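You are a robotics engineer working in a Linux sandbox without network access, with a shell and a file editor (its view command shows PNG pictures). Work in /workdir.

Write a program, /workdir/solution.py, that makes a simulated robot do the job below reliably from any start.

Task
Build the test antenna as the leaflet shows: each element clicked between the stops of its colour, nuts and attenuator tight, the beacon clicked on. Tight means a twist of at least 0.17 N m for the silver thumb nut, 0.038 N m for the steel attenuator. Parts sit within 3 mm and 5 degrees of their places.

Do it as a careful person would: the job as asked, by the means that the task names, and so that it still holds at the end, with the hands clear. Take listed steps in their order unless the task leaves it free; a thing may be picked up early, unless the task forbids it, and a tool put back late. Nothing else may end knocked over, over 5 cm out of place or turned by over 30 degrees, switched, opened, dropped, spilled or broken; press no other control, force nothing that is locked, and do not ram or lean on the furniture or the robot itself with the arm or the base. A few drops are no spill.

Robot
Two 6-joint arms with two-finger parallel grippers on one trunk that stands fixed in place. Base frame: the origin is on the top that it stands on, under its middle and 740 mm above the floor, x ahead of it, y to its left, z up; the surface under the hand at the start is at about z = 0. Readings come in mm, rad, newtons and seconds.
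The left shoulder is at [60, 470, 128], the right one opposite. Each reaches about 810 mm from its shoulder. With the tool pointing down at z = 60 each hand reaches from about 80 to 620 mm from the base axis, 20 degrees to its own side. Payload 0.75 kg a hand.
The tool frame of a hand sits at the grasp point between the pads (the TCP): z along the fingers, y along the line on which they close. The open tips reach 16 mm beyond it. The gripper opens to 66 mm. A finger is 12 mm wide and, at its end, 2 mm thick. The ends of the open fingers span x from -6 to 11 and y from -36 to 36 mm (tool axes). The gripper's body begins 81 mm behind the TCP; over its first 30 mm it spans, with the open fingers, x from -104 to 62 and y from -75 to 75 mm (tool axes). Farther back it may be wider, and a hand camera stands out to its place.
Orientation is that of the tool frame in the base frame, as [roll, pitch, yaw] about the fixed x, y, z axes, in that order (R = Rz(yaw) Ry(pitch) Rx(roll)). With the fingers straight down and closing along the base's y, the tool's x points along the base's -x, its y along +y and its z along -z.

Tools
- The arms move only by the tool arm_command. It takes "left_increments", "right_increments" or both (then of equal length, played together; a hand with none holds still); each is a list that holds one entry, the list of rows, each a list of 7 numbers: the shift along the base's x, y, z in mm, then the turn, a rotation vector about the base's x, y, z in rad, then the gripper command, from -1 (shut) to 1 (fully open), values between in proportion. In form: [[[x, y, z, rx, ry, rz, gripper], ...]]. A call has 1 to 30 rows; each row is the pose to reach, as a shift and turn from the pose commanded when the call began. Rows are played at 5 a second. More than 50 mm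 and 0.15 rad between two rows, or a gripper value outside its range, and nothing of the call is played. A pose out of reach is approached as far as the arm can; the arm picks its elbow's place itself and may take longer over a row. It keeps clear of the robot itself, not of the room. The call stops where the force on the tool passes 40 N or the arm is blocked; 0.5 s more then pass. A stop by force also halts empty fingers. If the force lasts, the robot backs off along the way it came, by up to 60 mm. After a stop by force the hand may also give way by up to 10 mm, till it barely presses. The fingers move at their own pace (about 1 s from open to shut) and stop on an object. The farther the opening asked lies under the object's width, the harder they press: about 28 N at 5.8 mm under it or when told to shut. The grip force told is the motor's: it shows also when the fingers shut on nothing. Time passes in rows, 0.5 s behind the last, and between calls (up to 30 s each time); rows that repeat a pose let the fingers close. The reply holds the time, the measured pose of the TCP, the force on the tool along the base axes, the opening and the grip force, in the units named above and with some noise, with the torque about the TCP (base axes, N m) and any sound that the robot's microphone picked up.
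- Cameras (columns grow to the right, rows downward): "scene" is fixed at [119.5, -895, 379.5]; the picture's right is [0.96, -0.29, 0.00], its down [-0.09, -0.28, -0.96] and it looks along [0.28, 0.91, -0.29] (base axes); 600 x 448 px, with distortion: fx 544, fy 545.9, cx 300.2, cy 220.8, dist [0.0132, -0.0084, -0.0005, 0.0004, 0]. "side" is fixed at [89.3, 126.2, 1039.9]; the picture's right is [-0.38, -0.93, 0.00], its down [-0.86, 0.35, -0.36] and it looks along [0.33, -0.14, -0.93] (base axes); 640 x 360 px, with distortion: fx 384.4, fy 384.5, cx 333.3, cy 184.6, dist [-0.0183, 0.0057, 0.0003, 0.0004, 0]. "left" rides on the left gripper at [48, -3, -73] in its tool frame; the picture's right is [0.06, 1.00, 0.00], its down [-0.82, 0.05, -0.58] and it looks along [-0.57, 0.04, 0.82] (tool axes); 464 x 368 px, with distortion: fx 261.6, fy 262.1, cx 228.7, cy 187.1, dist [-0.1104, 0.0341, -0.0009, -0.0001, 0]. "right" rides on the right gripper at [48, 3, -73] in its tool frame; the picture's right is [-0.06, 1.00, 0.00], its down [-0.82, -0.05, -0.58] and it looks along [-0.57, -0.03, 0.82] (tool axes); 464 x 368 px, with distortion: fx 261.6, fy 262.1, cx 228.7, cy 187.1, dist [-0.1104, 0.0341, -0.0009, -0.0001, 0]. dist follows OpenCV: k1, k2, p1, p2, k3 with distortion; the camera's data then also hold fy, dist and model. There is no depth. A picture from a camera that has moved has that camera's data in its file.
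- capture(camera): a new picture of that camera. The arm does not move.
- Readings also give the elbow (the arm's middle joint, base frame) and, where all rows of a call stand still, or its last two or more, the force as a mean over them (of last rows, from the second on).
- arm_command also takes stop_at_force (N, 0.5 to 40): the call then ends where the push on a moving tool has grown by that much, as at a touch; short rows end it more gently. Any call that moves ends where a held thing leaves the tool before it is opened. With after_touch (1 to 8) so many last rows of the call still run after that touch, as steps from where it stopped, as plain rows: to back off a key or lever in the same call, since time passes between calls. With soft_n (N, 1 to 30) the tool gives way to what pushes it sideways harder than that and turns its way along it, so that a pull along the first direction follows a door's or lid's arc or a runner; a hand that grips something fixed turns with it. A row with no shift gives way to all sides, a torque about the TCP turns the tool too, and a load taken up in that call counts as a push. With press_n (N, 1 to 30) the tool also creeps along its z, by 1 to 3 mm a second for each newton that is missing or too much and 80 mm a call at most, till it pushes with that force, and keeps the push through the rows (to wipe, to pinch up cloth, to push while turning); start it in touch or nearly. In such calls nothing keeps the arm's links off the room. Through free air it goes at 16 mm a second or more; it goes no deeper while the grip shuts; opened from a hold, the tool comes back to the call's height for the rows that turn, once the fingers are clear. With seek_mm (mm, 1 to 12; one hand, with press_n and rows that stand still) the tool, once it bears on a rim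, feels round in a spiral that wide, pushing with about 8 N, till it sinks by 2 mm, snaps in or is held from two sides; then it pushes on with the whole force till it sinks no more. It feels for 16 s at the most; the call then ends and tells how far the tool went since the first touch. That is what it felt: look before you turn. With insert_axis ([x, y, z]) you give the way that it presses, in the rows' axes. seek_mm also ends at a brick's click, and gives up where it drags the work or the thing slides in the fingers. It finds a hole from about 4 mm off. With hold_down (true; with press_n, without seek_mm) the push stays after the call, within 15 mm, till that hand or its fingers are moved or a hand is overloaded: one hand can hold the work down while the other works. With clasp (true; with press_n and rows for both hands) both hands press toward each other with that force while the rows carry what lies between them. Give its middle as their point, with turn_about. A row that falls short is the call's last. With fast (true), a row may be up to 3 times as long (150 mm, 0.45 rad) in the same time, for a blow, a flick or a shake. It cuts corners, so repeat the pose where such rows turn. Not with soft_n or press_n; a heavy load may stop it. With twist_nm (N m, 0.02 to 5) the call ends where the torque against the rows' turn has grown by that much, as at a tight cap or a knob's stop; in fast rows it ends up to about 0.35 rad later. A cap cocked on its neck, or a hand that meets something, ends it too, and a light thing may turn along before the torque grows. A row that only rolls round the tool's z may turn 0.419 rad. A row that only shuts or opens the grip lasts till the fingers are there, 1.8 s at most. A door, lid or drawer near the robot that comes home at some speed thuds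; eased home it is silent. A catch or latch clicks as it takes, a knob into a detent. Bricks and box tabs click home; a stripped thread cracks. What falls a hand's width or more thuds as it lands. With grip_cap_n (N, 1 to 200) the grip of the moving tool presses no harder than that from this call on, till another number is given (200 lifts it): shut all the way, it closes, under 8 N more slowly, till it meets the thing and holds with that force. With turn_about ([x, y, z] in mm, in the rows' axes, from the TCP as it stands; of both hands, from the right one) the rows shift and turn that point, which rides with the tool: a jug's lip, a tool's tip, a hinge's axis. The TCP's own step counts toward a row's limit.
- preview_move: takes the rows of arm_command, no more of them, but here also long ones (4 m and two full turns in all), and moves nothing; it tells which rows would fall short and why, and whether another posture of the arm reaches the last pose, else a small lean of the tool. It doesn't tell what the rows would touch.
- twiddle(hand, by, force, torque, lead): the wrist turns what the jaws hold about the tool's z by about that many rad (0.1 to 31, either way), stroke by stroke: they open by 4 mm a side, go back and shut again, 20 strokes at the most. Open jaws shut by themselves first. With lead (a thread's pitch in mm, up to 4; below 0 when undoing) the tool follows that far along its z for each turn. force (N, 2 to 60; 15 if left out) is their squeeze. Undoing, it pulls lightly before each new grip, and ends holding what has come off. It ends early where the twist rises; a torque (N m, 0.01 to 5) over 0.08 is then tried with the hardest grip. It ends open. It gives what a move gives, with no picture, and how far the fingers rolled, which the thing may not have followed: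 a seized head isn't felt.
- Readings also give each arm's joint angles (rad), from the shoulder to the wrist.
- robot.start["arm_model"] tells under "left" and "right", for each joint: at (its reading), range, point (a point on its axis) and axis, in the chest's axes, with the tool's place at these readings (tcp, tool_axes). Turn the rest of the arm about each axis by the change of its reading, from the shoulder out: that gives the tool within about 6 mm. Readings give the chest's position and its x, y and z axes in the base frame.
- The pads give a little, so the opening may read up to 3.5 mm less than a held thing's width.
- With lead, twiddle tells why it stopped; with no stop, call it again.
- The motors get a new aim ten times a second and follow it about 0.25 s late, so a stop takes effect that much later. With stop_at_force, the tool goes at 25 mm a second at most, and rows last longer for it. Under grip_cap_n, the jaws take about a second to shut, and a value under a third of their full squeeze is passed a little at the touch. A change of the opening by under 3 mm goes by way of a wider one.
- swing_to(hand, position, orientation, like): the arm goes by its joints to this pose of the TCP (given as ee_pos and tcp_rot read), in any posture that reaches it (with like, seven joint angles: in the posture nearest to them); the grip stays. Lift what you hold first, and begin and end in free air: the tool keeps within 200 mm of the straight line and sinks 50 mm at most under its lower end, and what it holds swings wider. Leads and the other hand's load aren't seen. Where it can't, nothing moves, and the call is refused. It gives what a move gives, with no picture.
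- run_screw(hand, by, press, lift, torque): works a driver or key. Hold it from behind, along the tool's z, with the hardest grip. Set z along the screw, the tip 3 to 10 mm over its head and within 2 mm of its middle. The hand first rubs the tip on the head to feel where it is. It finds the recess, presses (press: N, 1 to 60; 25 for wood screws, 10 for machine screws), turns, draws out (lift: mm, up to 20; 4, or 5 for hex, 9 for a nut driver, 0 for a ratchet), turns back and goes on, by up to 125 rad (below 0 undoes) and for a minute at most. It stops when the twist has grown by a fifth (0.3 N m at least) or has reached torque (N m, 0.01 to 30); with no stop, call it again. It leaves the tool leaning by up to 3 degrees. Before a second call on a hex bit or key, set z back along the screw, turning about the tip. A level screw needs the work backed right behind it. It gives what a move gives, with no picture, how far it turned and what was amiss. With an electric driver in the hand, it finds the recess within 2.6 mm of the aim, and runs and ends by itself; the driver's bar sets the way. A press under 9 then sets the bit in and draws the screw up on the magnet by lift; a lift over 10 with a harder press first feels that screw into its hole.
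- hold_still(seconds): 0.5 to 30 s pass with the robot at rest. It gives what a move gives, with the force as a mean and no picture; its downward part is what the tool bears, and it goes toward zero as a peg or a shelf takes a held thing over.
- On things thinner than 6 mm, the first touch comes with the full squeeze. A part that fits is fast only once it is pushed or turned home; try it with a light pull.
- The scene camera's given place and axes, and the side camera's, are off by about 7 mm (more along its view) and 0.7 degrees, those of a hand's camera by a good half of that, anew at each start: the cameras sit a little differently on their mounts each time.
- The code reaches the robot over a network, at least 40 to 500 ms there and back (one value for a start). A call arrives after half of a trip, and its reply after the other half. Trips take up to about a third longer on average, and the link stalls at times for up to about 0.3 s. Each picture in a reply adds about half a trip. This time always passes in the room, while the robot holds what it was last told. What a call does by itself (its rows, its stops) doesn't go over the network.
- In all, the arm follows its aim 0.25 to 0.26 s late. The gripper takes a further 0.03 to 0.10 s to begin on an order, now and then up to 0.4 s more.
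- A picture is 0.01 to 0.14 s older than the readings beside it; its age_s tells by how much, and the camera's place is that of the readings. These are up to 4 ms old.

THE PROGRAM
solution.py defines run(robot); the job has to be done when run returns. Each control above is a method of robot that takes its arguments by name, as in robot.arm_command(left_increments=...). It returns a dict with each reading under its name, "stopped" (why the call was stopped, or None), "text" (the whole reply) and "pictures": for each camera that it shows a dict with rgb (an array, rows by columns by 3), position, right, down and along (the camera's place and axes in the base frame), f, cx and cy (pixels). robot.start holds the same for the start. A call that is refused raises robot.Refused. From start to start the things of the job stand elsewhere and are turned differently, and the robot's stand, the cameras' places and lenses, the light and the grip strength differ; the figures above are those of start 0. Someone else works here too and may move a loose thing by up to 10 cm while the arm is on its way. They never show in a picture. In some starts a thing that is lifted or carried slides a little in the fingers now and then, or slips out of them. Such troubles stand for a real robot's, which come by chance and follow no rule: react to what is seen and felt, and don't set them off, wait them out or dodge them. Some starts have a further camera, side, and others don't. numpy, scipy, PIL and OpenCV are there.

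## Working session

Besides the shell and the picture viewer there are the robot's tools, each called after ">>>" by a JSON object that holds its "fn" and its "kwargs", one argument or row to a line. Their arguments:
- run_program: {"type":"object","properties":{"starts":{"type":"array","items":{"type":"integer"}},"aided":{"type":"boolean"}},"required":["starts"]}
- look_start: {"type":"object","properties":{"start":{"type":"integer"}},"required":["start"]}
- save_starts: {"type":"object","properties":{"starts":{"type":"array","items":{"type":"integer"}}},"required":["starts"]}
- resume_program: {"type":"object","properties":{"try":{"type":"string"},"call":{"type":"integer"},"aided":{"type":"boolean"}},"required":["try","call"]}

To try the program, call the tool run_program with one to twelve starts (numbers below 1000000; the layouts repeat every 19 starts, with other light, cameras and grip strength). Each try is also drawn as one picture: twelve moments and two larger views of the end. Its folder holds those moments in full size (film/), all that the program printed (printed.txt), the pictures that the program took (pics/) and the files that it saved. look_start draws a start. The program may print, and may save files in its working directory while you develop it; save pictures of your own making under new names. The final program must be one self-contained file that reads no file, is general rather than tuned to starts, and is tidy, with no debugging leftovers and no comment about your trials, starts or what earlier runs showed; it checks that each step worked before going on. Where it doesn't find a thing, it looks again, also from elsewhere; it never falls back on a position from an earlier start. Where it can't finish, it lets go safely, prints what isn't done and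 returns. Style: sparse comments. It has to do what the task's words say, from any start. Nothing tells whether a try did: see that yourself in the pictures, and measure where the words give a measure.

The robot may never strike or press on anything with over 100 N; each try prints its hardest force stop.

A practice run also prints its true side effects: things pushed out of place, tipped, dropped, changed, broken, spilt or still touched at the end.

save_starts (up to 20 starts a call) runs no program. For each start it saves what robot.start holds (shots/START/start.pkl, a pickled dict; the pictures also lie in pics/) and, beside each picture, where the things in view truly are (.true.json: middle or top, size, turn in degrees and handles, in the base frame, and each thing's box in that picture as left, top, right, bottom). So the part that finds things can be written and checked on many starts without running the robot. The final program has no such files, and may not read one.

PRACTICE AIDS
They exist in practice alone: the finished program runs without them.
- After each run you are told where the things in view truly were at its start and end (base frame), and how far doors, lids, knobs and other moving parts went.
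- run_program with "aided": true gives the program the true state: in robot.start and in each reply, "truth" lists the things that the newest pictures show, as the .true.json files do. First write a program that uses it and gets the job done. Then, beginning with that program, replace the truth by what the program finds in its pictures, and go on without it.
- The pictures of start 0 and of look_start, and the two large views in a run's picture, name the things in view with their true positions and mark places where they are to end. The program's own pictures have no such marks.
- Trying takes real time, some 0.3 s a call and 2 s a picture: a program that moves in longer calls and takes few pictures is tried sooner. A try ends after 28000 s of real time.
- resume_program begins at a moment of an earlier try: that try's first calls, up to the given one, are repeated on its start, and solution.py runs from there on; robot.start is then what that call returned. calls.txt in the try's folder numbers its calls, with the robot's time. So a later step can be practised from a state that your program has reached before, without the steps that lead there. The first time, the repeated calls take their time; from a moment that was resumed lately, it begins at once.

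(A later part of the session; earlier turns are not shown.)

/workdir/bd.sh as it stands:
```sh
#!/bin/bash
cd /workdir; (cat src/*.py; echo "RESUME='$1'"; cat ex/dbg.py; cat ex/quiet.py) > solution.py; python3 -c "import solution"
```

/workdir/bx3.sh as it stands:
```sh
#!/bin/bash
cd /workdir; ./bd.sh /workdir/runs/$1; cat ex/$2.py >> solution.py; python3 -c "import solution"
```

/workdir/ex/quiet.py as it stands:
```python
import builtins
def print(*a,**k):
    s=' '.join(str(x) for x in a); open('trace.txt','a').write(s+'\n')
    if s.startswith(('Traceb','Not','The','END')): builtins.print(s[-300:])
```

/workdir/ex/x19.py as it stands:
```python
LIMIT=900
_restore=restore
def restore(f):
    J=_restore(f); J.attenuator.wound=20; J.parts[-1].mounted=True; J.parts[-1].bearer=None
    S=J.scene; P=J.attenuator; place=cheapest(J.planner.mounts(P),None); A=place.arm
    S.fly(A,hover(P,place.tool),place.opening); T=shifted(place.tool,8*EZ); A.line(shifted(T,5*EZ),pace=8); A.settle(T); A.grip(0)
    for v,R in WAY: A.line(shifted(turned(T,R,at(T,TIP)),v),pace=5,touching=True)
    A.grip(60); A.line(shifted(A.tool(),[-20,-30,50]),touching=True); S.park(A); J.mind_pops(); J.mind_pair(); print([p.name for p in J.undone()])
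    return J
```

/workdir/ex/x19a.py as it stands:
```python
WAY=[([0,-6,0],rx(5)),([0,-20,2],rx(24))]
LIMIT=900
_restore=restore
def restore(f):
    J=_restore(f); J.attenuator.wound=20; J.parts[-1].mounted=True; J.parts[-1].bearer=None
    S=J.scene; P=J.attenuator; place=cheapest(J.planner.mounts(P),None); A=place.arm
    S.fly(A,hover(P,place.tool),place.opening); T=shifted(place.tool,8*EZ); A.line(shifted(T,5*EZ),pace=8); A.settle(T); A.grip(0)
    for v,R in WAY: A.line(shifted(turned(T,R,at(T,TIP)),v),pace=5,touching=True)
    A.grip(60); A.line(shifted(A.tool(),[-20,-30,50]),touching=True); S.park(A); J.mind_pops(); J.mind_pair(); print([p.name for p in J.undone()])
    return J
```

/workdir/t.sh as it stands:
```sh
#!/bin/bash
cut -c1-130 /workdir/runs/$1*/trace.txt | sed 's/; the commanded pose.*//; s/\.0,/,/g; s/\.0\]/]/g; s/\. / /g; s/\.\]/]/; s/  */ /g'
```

>>> {"fn": "resume_program", "kwargs": {
  "try": "046_start284",
  "call": 800
}}

```text
start 284: the program ran to its end; ended at 1694 s after 25 calls; force stops 0; side effects: none; picture: runs/052_start284/film.png
truly, at the start (base frame, mm): aluminium boom middle [188.0, -63.0, 14.0], turned 100.0 degrees; black post middle [456.0, -15.0, 31.0], turned -134.0 degrees; cream bush middle [293.0, 64.0, 14.0], turned 123.0 degrees; black post middle [262.0, -183.0, 31.0], turned 122.0 degrees; cream bush middle [281.0, -255.0, 14.0], turned -91.0 degrees; silver thumb nut middle [295.0, 126.0, 15.0], turned -90.0 degrees; silver thumb nut middle [295.0, -346.0, 15.0], turned -90.0 degrees; black reflector middle [182.0, -330.0, 16.0], turned -20.0 degrees; white dipole middle [438.0, 138.0, 28.0], turned 114.0 degrees; brown director middle [368.0, -396.0, 24.0], turned -63.0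 degrees; red director middle [534.0, 142.0, 16.0], turned -65.0 degrees; orange director middle [239.0, -334.0, 24.0], turned -120.0 degrees; yellow director middle [176.0, 216.0, 16.0], turned 79.0 degrees; green director middle [240.0, -448.0, 24.0], turned 4.0 degrees; blue director middle [293.0, -81.0, 24.0], turned -72.0 degrees; purple director middle [304.0, 175.0, 24.0], turned -128.0 degrees
truly, at the end (base frame, mm): aluminium boom middle [365.0, -111.0, 89.0], turned -90.0 degrees; black post middle [366.0, 65.0, 45.0], turned 133.0 degrees; cream bush middle [365.0, 65.0, 74.0], turned -146.0 degrees; black post middle [365.0, -286.0, 45.0], turned 94.0 degrees; cream bush middle [364.0, -286.0, 74.0], turned 177.0 degrees; silver thumb nut middle [365.0, 66.0, 102.0], turned 13.0 degrees; silver thumb nut middle [365.0, -286.0, 102.0], turned -47.0 degrees; black reflector middle [365.0, 27.0, 102.0], turned 90.0 degrees; white dipole middle [365.0, -9.0, 105.0], turned 90.0 degrees; brown director middle [365.0, -47.0, 102.0], turned 91.0 degrees; red director middle [365.0, -81.0, 102.0], turned 91.0 degrees; orange director middle [365.0, -115.0, 102.0], turned 90.0 degrees; yellow director middle [365.0, -149.0, 102.0], turned -92.0 degrees; green director middle [365.0, -183.0, 102.0], turned -92.0 degrees; blue director middle [365.0, -217.0, 102.0], turned -90.0 degrees; purple director middle [365.0, -251.0, 102.0], turned -89.0 degrees
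The antenna is built.
END real 68 calls 825 t1693 cpu 3
```

```bash
cd /workdir && ./t.sh 052_start284 | cut -c1-80 | head -5; (echo "WAY=[([0,-6,0],rx(5)),([0,-20,2],rx(24)),([0,-32,-10],rx(48))]"; cat ex/x19.py) > ex/x19a.py; ./bx3.sh 046_start284/ck800.pkl x19a
```

```text
 HEARD 805 pop
['dipole with the attenuator']
 813 sight 0.75 0.5,-0.6,1.6 r -0,-0,-0.2
 818 grip -0.3,-0.9,1.3 F 2,3,1 M-0.02 q-2.12 g 21.0 pop
 819 lower 2 0,-0,1.7 F -2,-3,-2 M0.01 q-2.12 g 21.0 
```

>>> {"fn": "resume_program", "kwargs": {
  "try": "046_start284",
  "call": 800
}}

```text
start 284: the program ran to its end; ended at 1786 s after 63 calls; force stops 0; side effects: none; picture: runs/053_start284/film.png
truly, at the start (base frame, mm): aluminium boom middle [188.0, -63.0, 14.0], turned 100.0 degrees; black post middle [456.0, -15.0, 31.0], turned -134.0 degrees; cream bush middle [293.0, 64.0, 14.0], turned 123.0 degrees; black post middle [262.0, -183.0, 31.0], turned 122.0 degrees; cream bush middle [281.0, -255.0, 14.0], turned -91.0 degrees; silver thumb nut middle [295.0, 126.0, 15.0], turned -90.0 degrees; silver thumb nut middle [295.0, -346.0, 15.0], turned -90.0 degrees; black reflector middle [182.0, -330.0, 16.0], turned -20.0 degrees; white dipole middle [438.0, 138.0, 28.0], turned 114.0 degrees; brown director middle [368.0, -396.0, 24.0], turned -63.0 degrees; red director middle [534.0, 142.0, 16.0], turned -65.0 degrees; orange director middle [239.0, -334.0, 24.0], turned -120.0 degrees; yellow director middle [176.0, 216.0, 16.0], turned 79.0 degrees; green director middle [240.0, -448.0, 24.0], turned 4.0 degrees; blue director middle [293.0, -81.0, 24.0], turned -72.0 degrees; purple director middle [304.0, 175.0, 24.0], turned -128.0 degrees
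truly, at the end (base frame, mm): aluminium boom middle [365.0, -111.0, 89.0], turned -90.0 degrees; black post middle [366.0, 65.0, 45.0], turned 133.0 degrees; cream bush middle [365.0, 65.0, 74.0], turned -146.0 degrees; black post middle [365.0, -286.0, 45.0], turned 94.0 degrees; cream bush middle [364.0, -286.0, 74.0], turned 177.0 degrees; silver thumb nut middle [365.0, 66.0, 102.0], turned 13.0 degrees; silver thumb nut middle [365.0, -286.0, 102.0], turned -47.0 degrees; black reflector middle [365.0, 27.0, 102.0], turned 90.0 degrees; white dipole middle [365.0, -9.0, 105.0], turned -90.0 degrees; brown director middle [365.0, -47.0, 102.0], turned 91.0 degrees; red director middle [365.0, -81.0, 102.0], turned 91.0 degrees; orange director middle [365.0, -115.0, 102.0], turned 90.0 degrees; yellow director middle [365.0, -149.0, 102.0], turned -92.0 degrees; green director middle [365.0, -183.0, 102.0], turned -92.0 degrees; blue director middle [365.0, -217.0, 102.0], turned -90.0 degrees; purple director middle [365.0, -251.0, 102.0], turned -89.0 degrees
The antenna is built.
END real 217 calls 863 t1786 cpu 30
```

```bash
cd /workdir && ./t.sh 053_start284 | sed 's/ F [-0-9,]*//' | cut -c1-120
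```

```text
 HEARD 808 pop
['dipole with the attenuator']
 818 sight 0.28 -0.7,-1.1,-0.8 r -0,0.2,-0.2
Trouble: the dipole with the attenuator is no longer where it was
 823 in place 0.65 [366 115 100] T62
823 t1686 carry dipole with the attenuator False right p12 c2.5/0.5 o18 [365 76 121] [200 113 44.]
 825 sight 0.64 0.1,-2.3,1.2 r -5.4,0,0.2
 827 sight 0.64 -0.9,-1.2,0.9 r -0.1,0.9,-0.7
 830 grip -0,0.1,0.9 M-0.07 q-1.25 g 12.5 pop
 833 hold 0.81 -0.5,-0.2,1.5 r 0.9,-0.4,-0.4
 835 down 0.2,1.6,0.6 M0.03 q-1.46 g 12.5 pop
 838 sight 0.72 -0.3,1.2,0.4 r -0,-0.2,0.3
838 t1738 carry dipole with the attenuator True right p0 c0.4/2.3 o18 [200 115 19] [365 102 104.]
 840 sight 0.77 -0.2,-0.2,0.4 r -0,-0,-0.2
 842 sight 0.80 -0.2,0.2,0.3 r 0.2,0.1,-0.1
 848 grip -0.1,0.4,0.3 M-0.00 q-0.07 g 20.8 pop
 851 hold 0.83 0.8,0.1,0.5 r 0.4,-0.3,-0.1
 851 aim 0.79 -0.2,-1.4,0.8 r -0.1,-0,-0.2
 856 over 0.4,-0.2,13.7 M-0.01 q-2.11 g 20.8 pop
 857 lower 2 -0.2,-0.4,2.1 M0.02 q-2.10 g 20.8 
 858 bear 4 0.5,-0,0.1 M-0.03 q-2.11 g 20.8 snap
 861 confirm 0.78 0.7,-1.2,1.0 r -0.2,-0,-0.1
The antenna is built.
END real 217 calls 863 t1786 cpu 30
```

```bash
cd /workdir && (echo "WAY=[([0,0,22],rx(3)),([-14,0,22],rx(3)),([-22,0,12],rx(3))]"; cat ex/x19.py) > ex/x19a.py; ./bx3.sh 046_start284/ck800.pkl x19a
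```

```text
(no output)
```

>>> {"fn": "resume_program", "kwargs": {
  "try": "046_start284",
  "call": 800
}}

```text
start 284: the program ran to its end; ended at 2272 s after 192 calls; force stops 0; side effects: none; picture: runs/054_start284/film.png
truly, at the start (base frame, mm): aluminium boom middle [188.0, -63.0, 14.0], turned 100.0 degrees; black post middle [456.0, -15.0, 31.0], turned -134.0 degrees; cream bush middle [293.0, 64.0, 14.0], turned 123.0 degrees; black post middle [262.0, -183.0, 31.0], turned 122.0 degrees; cream bush middle [281.0, -255.0, 14.0], turned -91.0 degrees; silver thumb nut middle [295.0, 126.0, 15.0], turned -90.0 degrees; silver thumb nut middle [295.0, -346.0, 15.0], turned -90.0 degrees; black reflector middle [182.0, -330.0, 16.0], turned -20.0 degrees; white dipole middle [438.0, 138.0, 28.0], turned 114.0 degrees; brown director middle [368.0, -396.0, 24.0], turned -63.0 degrees; red director middle [534.0, 142.0, 16.0], turned -65.0 degrees; orange director middle [239.0, -334.0, 24.0], turned -120.0 degrees; yellow director middle [176.0, 216.0, 16.0], turned 79.0 degrees; green director middle [240.0, -448.0, 24.0], turned 4.0 degrees; blue director middle [293.0, -81.0, 24.0], turned -72.0 degrees; purple director middle [304.0, 175.0, 24.0], turned -128.0 degrees
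truly, at the end (base frame, mm): aluminium boom middle [365.0, -111.0, 89.0], turned -90.0 degrees; black post middle [366.0, 65.0, 45.0], turned 133.0 degrees; black post middle [365.0, -286.0, 45.0], turned 94.0 degrees; cream bush middle [364.0, -286.0, 74.0], turned 177.0 degrees; silver thumb nut middle [365.0, 66.0, 102.0], turned 13.0 degrees; silver thumb nut middle [365.0, -286.0, 102.0], turned -47.0 degrees; black reflector middle [366.0, 27.0, 102.0], turned 90.0 degrees; white dipole middle [292.0, 2.0, 28.0], turned 86.0 degrees; brown director middle [365.0, -47.0, 102.0], turned 91.0 degrees; red director middle [365.0, -81.0, 102.0], turned 91.0 degrees; orange director middle [365.0, -115.0, 102.0], turned 90.0 degrees; yellow director middle [365.0, -149.0, 102.0], turned -92.0 degrees; green director middle [365.0, -183.0, 102.0], turned -92.0 degrees; blue director middle [365.0, -217.0, 102.0], turned -90.0 degrees; purple director middle [365.0, -251.0, 102.0], turned -89.0 degrees; steel attenuator middle [264.0, -5.0, 18.0], turned -94.0 degrees
ws]}, **options))
              ~~~~~~~~~~~~~~~~~~~~~~^^^^^^^^^^^^^^^^^^^^^^^^^^^^^^^^^^^^^^^^^^^^^^^^^^
  File "solution.py", line 1970, in call
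    if time.time()-T00>LIMIT: raise RuntimeError('out of time')
                              ^^^^^^^^^^^^^^^^^^^^^^^^^^^^^^^^^
RuntimeError: out of time

END real 901 calls 992 t2271 cpu 255
```

```bash
cd /workdir && ./t.sh 054_start284 | sed 's/ F [-0-9,]*//' | cut -c1-120;  (echo "WAY=[([0,0,22],rx(6)),([14,0,22],rx(6)),([22,0,12],rx(6))]"; cat ex/x19.py) > ex/x19a.py; ./bx3.sh 046_start284/ck800.pkl x19a
```

```text
 HEARD 808 pop
['dipole with the attenuator']
 818 sight 0.13 1,-0.2,2.5 r 0,-0,-0.2
Trouble: the dipole with the attenuator is no longer where it was
 823 in place 0.18 [367 81 106] T94
 835 found dipole with the attenuator 0.44 [311 115 28] T102
 874 found dipole with the attenuator 0.36 [311 114 33] T109
 913 found dipole with the attenuator 0.45 [311 115 31] T104
Trouble: the dipole with the attenuator is nowhere to be seen
 918 in place 0.13 [369 81 89] T24
 931 found dipole with the attenuator 0.47 [311 115 30] T106
 968 found dipole with the attenuator 0.37 [312 115 27] T102
Traceback (most recent call last):
 File "solution.py", line 2020, in run
 try: _run(REC)
 ~~~~^^^^^
 File "solution.py", line 1956, in run
 stage()
 ~~~~~^^
 File "solution.py", line 1938, in build
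 self.advance(part)
 ~~~~~~~~~~~~^^^^^^
 File "solution.py", line 1858, in advance
 return self.seek(part)
 ~~~~~~~~~^^^^^^
 File "solution.py", line 1828, in seek
 self.survey(REGION, distance)
 ~~~~~~~~~~~^^^^^^^^^^^^^^^^^^
 File "solution.py", line 1783, in survey
 new = scene.scan(scene.spots(np.clip(region, *REGION)), distance, views)
 File "solution.py", line 1339, in scan
 self.fly(view.arm, view.tool, OPEN)
 ~~~~~~~~^^^^^^^^^^^^^^^^^^^^^^^^^^^
 File "solution.py", line 1238, in fly
 arm.play(path, opening)
 ~~~~~~~~^^^^^^^^^^^^^^^
 File "solution.py", line 664, in play
 stop = self.send(steps, T, **options)
 File "solution.py", line 640, in send
 self.read(self.robot.arm_command(**{self.name + "_increments": [rows]}, **options))
 ~~~~~~~~~~~~~~~~~~~~~~^^^^^^^^^^^^^^^^^^^^^^^^^^^^^^^^^^^^^^^^^^^^^^^^^^
 File "solution.py", line 1970, in call
 if time.time()-T00>LIMIT: raise RuntimeError('out of time')
 ^^^^^^^^^^^^^^^^^^^^^^^^^^^^^^^^^
RuntimeError: out of time

END real 901 calls 992 t2271 cpu 255
```

>>> {"fn": "resume_program", "kwargs": {
  "try": "046_start284",
  "call": 800
}}

```text
start 284: the program ran to its end; ended at 2266 s after 194 calls; force stops 0; side effects: none; picture: runs/055_start284/film.png
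truly, at the start (base frame, mm): aluminium boom middle [188.0, -63.0, 14.0], turned 100.0 degrees; black post middle [456.0, -15.0, 31.0], turned -134.0 degrees; cream bush middle [293.0, 64.0, 14.0], turned 123.0 degrees; black post middle [262.0, -183.0, 31.0], turned 122.0 degrees; cream bush middle [281.0, -255.0, 14.0], turned -91.0 degrees; silver thumb nut middle [295.0, 126.0, 15.0], turned -90.0 degrees; silver thumb nut middle [295.0, -346.0, 15.0], turned -90.0 degrees; black reflector middle [182.0, -330.0, 16.0], turned -20.0 degrees; white dipole middle [438.0, 138.0, 28.0], turned 114.0 degrees; brown director middle [368.0, -396.0, 24.0], turned -63.0 degrees; red director middle [534.0, 142.0, 16.0], turned -65.0 degrees; orange director middle [239.0, -334.0, 24.0], turned -120.0 degrees; yellow director middle [176.0, 216.0, 16.0], turned 79.0 degrees; green director middle [240.0, -448.0, 24.0], turned 4.0 degrees; blue director middle [293.0, -81.0, 24.0], turned -72.0 degrees; purple director middle [304.0, 175.0, 24.0], turned -128.0 degrees
truly, at the end (base frame, mm): aluminium boom middle [365.0, -111.0, 89.0], turned -90.0 degrees; black post middle [366.0, 65.0, 45.0], turned 133.0 degrees; cream bush middle [365.0, 65.0, 74.0], turned -146.0 degrees; black post middle [365.0, -286.0, 45.0], turned 94.0 degrees; cream bush middle [364.0, -286.0, 74.0], turned 177.0 degrees; silver thumb nut middle [365.0, 66.0, 102.0], turned 13.0 degrees; silver thumb nut middle [365.0, -286.0, 102.0], turned -47.0 degrees; black reflector middle [366.0, 27.0, 102.0], turned 90.0 degrees; white dipole middle [414.0, -13.0, 30.0], turned 61.0 degrees; brown director middle [365.0, -47.0, 102.0], turned 91.0 degrees; red director middle [365.0, -81.0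, 102.0], turned 91.0 degrees; orange director middle [365.0, -115.0, 102.0], turned 90.0 degrees; yellow director middle [365.0, -149.0, 102.0], turned -92.0 degrees; green director middle [365.0, -183.0, 102.0], turned -92.0 degrees; blue director middle [365.0, -217.0, 102.0], turned -90.0 degrees; purple director middle [365.0, -251.0, 102.0], turned -89.0 degrees
ws]}, **options))
              ~~~~~~~~~~~~~~~~~~~~~~^^^^^^^^^^^^^^^^^^^^^^^^^^^^^^^^^^^^^^^^^^^^^^^^^^
  File "solution.py", line 1970, in call
    if time.time()-T00>LIMIT: raise RuntimeError('out of time')
                              ^^^^^^^^^^^^^^^^^^^^^^^^^^^^^^^^^
RuntimeError: out of time

END real 901 calls 994 t2265 cpu 226
```

```bash
cd /workdir && ./t.sh 055_start284 | sed 's/ F [-0-9,]*//' | cut -c1-120 | head -60
```

```text
 HEARD 805 pop
['dipole with the attenuator']
 814 sight 0.13 0.7,0.2,0.2 r 0.2,-0.3,-0.6
Trouble: the dipole with the attenuator is no longer where it was
 819 in place 0.16 [364 101 90] T4
 831 found dipole with the attenuator 0.46 [395 100 36] T111
 870 found dipole with the attenuator 0.37 [394 95 38] T101
 909 found dipole with the attenuator 0.43 [396 98 38] T113
Trouble: the dipole with the attenuator is nowhere to be seen
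 914 in place 0.17 [366 117 109] T92
 928 found dipole with the attenuator 0.38 [396 103 35] T110
 967 found dipole with the attenuator 0.49 [395 100 35] T111
Traceback (most recent call last):
 File "solution.py", line 2020, in run
 try: _run(REC)
 ~~~~^^^^^
 File "solution.py", line 1956, in run
 stage()
 ~~~~~^^
 File "solution.py", line 1938, in build
 self.advance(part)
 ~~~~~~~~~~~~^^^^^^
 File "solution.py", line 1858, in advance
 return self.seek(part)
 ~~~~~~~~~^^^^^^
 File "solution.py", line 1828, in seek
 self.survey(REGION, distance)
 ~~~~~~~~~~~^^^^^^^^^^^^^^^^^^
 File "solution.py", line 1783, in survey
 new = scene.scan(scene.spots(np.clip(region, *REGION)), distance, views)
 File "solution.py", line 1339, in scan
 self.fly(view.arm, view.tool, OPEN)
 ~~~~~~~~^^^^^^^^^^^^^^^^^^^^^^^^^^^
 File "solution.py", line 1238, in fly
 arm.play(path, opening)
 ~~~~~~~~^^^^^^^^^^^^^^^
 File "solution.py", line 664, in play
 stop = self.send(steps, T, **options)
 File "solution.py", line 640, in send
 self.read(self.robot.arm_command(**{self.name + "_increments": [rows]}, **options))
 ~~~~~~~~~~~~~~~~~~~~~~^^^^^^^^^^^^^^^^^^^^^^^^^^^^^^^^^^^^^^^^^^^^^^^^^^
 File "solution.py", line 1970, in call
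 if time.time()-T00>LIMIT: raise RuntimeError('out of time')
 ^^^^^^^^^^^^^^^^^^^^^^^^^^^^^^^^^
RuntimeError: out of time

END real 901 calls 994 t2265 cpu 226
```

```bash
cd /workdir && ls && wc -l src/* && cat bd.sh bf.sh bx3.sh && cat ex/x19.py
```

```text
P.json
armfit.py
armfit2.py
ba.py
band.py
bd.sh
bf.sh
bx.sh
bx2.sh
bx3.sh
cal0.py
cams0.pkl
cams1.pkl
chk.py
dev.py
dev0.py
ed.py
el.py
ex
exbase.py
fing.py
fit0.py
idn.py
idn2.py
kin0.py
lg.py
mm.py
mock.py
models.py
mont.py
nb.py
ortho0.py
pics
plot.py
runs
sc.py
shots
showlog.py
sl.py
solution.py
src
src_042
src_049
start0
t.sh
t1.py
t10.py
t11.py
t12.py
t13.py
t2.py
t3.py
t4.py
t5.py
t6.py
t7.py
t8.py
t9.py
tab.py
tab2.py
tq.py
tq2.py
tq3.py
tq4.py
tq5.py
v
v_att.png
v_end.png
   99 src/10_geom.py
  118 src/20_shape.py
  107 src/25_kit.py
  141 src/30_view.py
  371 src/40_arm.py
  245 src/45_find.py
   75 src/47_parts.py
  192 src/50_scene.py
  135 src/60_plan.py
  278 src/70_skills.py
  190 src/80_job.py
    6 src/90_run.py
 1957 total
#!/bin/bash
cd /workdir; (cat src/*.py; echo "RESUME='$1'"; cat ex/dbg.py; cat ex/quiet.py) > solution.py; python3 -c "import solution"
#!/bin/bash
cd /workdir; cat src/*.py | grep -v '^ *note(' > solution.py; python3 -c "import solution"; python3 -m pyflakes solution.py 2>/dev/null; awk 'length>125{print FILENAME": "FNR": "length}' solution.py; wc -l solution.py
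#!/bin/bash
cd /workdir; ./bd.sh /workdir/runs/$1; cat ex/$2.py >> solution.py; python3 -c "import solution"
LIMIT=900
_restore=restore
def restore(f):
    J=_restore(f); J.attenuator.wound=20; J.parts[-1].mounted=True; J.parts[-1].bearer=None
    S=J.scene; P=J.attenuator; place=cheapest(J.planner.mounts(P),None); A=place.arm
    S.fly(A,hover(P,place.tool),place.opening); T=shifted(place.tool,8*EZ); A.line(shifted(T,5*EZ),pace=8); A.settle(T); A.grip(0)
    for v,R in WAY: A.line(shifted(turned(T,R,at(T,TIP)),v),pace=5,touching=True)
    A.grip(60); A.line(shifted(A.tool(),[-20,-30,50]),touching=True); S.park(A); J.mind_pops(); J.mind_pair(); print([p.name for p in J.undone()])
    return J
```

```bash
cd /workdir && cat src/80_job.py src/90_run.py
```

```text
# ---------------------------------------------------------------- the job


PATIENCE = 16


class Job:
    def __init__(self, robot):
        self.scene = Scene(robot)
        self.parts, self.planner, self.worker = self.scene.parts, Planner(self.scene), Worker(self.scene)
        self.attenuator, self.suspects = self.parts[-2], []

    def search(self, views, region, kinds):
        return Search(views, np.clip(region, *REGION), self.scene.solids(self.scene.arms[0])[1:-1]).find(kinds)

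    def lost(self):
        return [part for part in self.parts if part.T is None]

    def survey(self, region, distance, views=()):
        """Looks a region over for the parts whose places aren't known, and closer at what is in doubt."""
        scene = self.scene
        new = scene.scan(scene.spots(np.clip(region, *REGION)), distance, views)
        for arm in scene.arms * bool(views):
            arm.calibrate([view for view in new if view.arm is arm], (6, 4, 3))
        views = [*views, *new]
        for view in views:
            view.arm.pose_view(view)
        for part in scene.loose():
            if np.all(np.clip(part.middle()[:2], *region) == part.middle()[:2]):
                near = nearest_views(views, part.shape, part.T)
                if near and refine(near, part.kind, part.T)[0] < DOUBTFUL:
                    part.lose()
        found = self.search(views, region, [part.kind for part in self.lost()])
        for kind, score, T in sorted(found, key=lambda thing: -thing[1]):
            shape = SHAPES[kind]
            if kind == "boom":
                score, T = refine(scene.scan(at(T, box(range(-180, 181, 60), 8, (15,))), 220, most=4), kind, T)
            elif score < 0.72 or T[2, 2] < 0.999:
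                middle = at(T, shape.middle)
                close = scene.scan(middle + box(18, 18, (0, 14)), 170, most=3) + nearest_views(views, shape, T)
                _, score, T = (self.search(close, middle[:2] + [[-28], [28]], [kind]) + [(kind, 0, T)])[0]
            note("found %s %.2f" % (kind, score), T)
            if score > 0.5:
                next(part for part in self.lost() if part.kind == kind).T = T

    def look_in_place(self, part):
        """Poses that fit a part on its way into its place; the top-heavy pair may also lie tipped along the boom."""
        goal, shape = part.goal(), part.shape
        views = self.scene.scan(at(goal, shape.middle) + box(16, 16, (5, part.lead + 10)), 170, most=3)
        starts = [(shifted(goal, height * EZ), spread(2, 3)) for height in np.arange(0, part.lead + 3, 3)]
        for tilt, slide in itertools.product((-85, -65, -45, -25, 25, 45, 65, 85) * (part.kind == PAIR), range(-14, 15, 7)):
            start = shifted(turned(goal, rx(tilt), at(goal, 20 * EZ)), [0, slide, 3])
            starts.append((start, spread(4, 8, pose(shape.middle))))
        for start, cov in starts * bool(views):
            T, _, score = fit(views, shape, start, cov, (8, 4, 3))
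            yield score * np.sqrt(complexion(views, shape, T)), T

    def seek(self, part):
        if part.last_seen is not None and norm((part.last_seen - part.goal()[:3, 3])[:2]) < 30:
            score, T = max(self.look_in_place(part), key=lambda option: option[0], default=(0, None))
            note("in place %.2f" % score, T)
            part.T = T if score > 0.5 else None
        if part.T is None and part.last_seen is not None:
            self.survey(part.last_seen[:2] + [[-125], [125]], 220)
        for distance in (280, 220):
            if part.T is None:
                self.survey(REGION, distance)
        if part.T is None:
            raise Trouble(f"the {part.name} is nowhere to be seen")
        unmoved = part.last_seen is not None and norm(part.middle() - part.last_seen) < 8
        part.overlooked = (part.overlooked + 1) * unmoved

    def carry(self, part, route):
        note("carry %s %s" % (part.kind, route.mounts), route)
        part.failed_picks.append(route.pick)
        self.worker.take(part, route.pick)
        part.failed_picks.clear()
        (self.worker.mount if route.mounts else self.worker.set_down)(route.place)

    def move_aside(self, part):
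        route = self.planner.relay(part, list(self.planner.picks(part)))
        if route.pick:
            self.carry(part, route)
        return bool(route.pick)

    def hemmed_in(self, part):
        """Whether the antenna will be in the way of taking a part up when its turn comes."""
        if part.mounted or part.T is None or np.any(abs(part.middle()[:2] - [BASE_X, 0]) > [110, 260]):
            return False
        now, then = [cheapest(itertools.islice(self.planner.picks(part, more), 12), NO_STANCE).cost
                     for more in ([], self.planner.antenna(part))]
        return then > now + 2

    def advance(self, part):
        """Takes one step toward having a part mounted."""
        if part.T is None:
            return self.seek(part)
        place = cheapest(self.planner.mounts(part), None) if part.started() else NO_STANCE
        if place.arm:
            return self.worker.finish(part, place)
        if part.kind == "boom":
            for other in filter(self.hemmed_in, self.parts[self.parts.index(part) + 1:]):
                self.move_aside(other)
        route = self.planner.route(part, self.planner.picks(part))
        if route.pick:
            return self.carry(part, route)
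        loose = [other for other in self.scene.loose() if other is not part]
        for other in sorted(loose, key=lambda p: apart(p.shape, p.T, part.shape, part.T)):
            if apart(other.shape, other.T, part.shape, part.T) < FAR and self.move_aside(other):
                return None
        part.lose()
        raise Trouble(f"no hand can take the {part.name}")

    def recover(self):
        """Sets down what a hand still holds, and draws the hand back."""
        for arm in self.scene.arms:
            part = arm.held
            if part and arm.gap > 6:
                with reporting():
                    self.scene.rise(arm)
                    part.T = arm.tool() @ arm.hold
                    route = self.planner.relay(part, [Stance(0, arm, arm.grasp, None, None)])
                    if route.place:
                        self.worker.set_down(route.place)
            if arm.held:
                self.worker.release(arm, arm.grasp.width + 12)
                part.lose()
            elif not arm.opening:
                arm.grip(max(arm.gap + 10, 30))
            if not arm.parked:
                self.scene.rise(arm)

    def mind_pops(self):
        """While fewer clicks hold than parts are clicked on, takes one near the pop as loose, to be pressed home again."""
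        arms = self.scene.arms
        clicked = [part for part in self.parts if part.mounted and part.bearer and part.kind not in SCREWS]
        for arm in arms:
            while arm.pops:
                tip = at(arm.tool(arm.pops.pop()), TIP)
                self.suspects[:0] = sorted(clicked, key=lambda part: norm((part.middle() - tip)[:2]) // 10)[:3]
        missing = len(clicked) - sum(arm.clicks for arm in arms)
        if missing > 0 and self.suspects:
            self.suspects.pop(0).mounted = False
        else:
            arms[0].clicks += max(missing, 0)
            self.suspects = []

    def mind_pair(self):
        """A dipole that is loose with the attenuator screwed on it counts as one piece with that, till it is back."""
        dipole, attenuator = self.attenuator.bearer, self.attenuator
        if dipole.kind != PAIR and not dipole.mounted and attenuator.wound > 2:
            self.parts.remove(attenuator)
            dipole.become(PAIR)
        elif dipole.kind == PAIR and dipole.mounted:
            self.parts.insert(-1, attenuator)
            dipole.become("white")

    def undone(self):
        return [part for part in self.parts if not part.mounted]

    def begin(self):
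        """Finds the bench and the parts. Of two like parts, the one further left is for the left stud."""
        self.survey(REGION, 280, self.scene.calibrate())
        if self.lost():
            self.survey(REGION, 230)
        for a, b in zip(self.parts, self.parts[1:]):
            if a.kind == b.kind and b.T is not None and a.T is not None and a.T[1, 3] < b.T[1, 3]:
                a.T, b.T = b.T, a.T

    def build(self):
        self.begin()
        steps = dict.fromkeys(self.parts, 0)
        while self.undone() and max(steps.values()) < PATIENCE:
            part = self.undone()[0]
            steps[part] += 1
            try:
                self.advance(part)
            except Trouble as trouble:
                print("Trouble:", trouble)
                with reporting():
                    self.recover()
            self.mind_pops()
            self.mind_pair()

    def leave(self):
        for arm in self.scene.arms:
            if not arm.parked:
                self.scene.park(arm)


def run(robot):
    job = Job(robot)
    for stage in (job.build, job.leave):
        with reporting():
            stage()
    print("Not done: " + ", ".join(part.name for part in job.undone()) if job.undone() else "The antenna is built.")
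```

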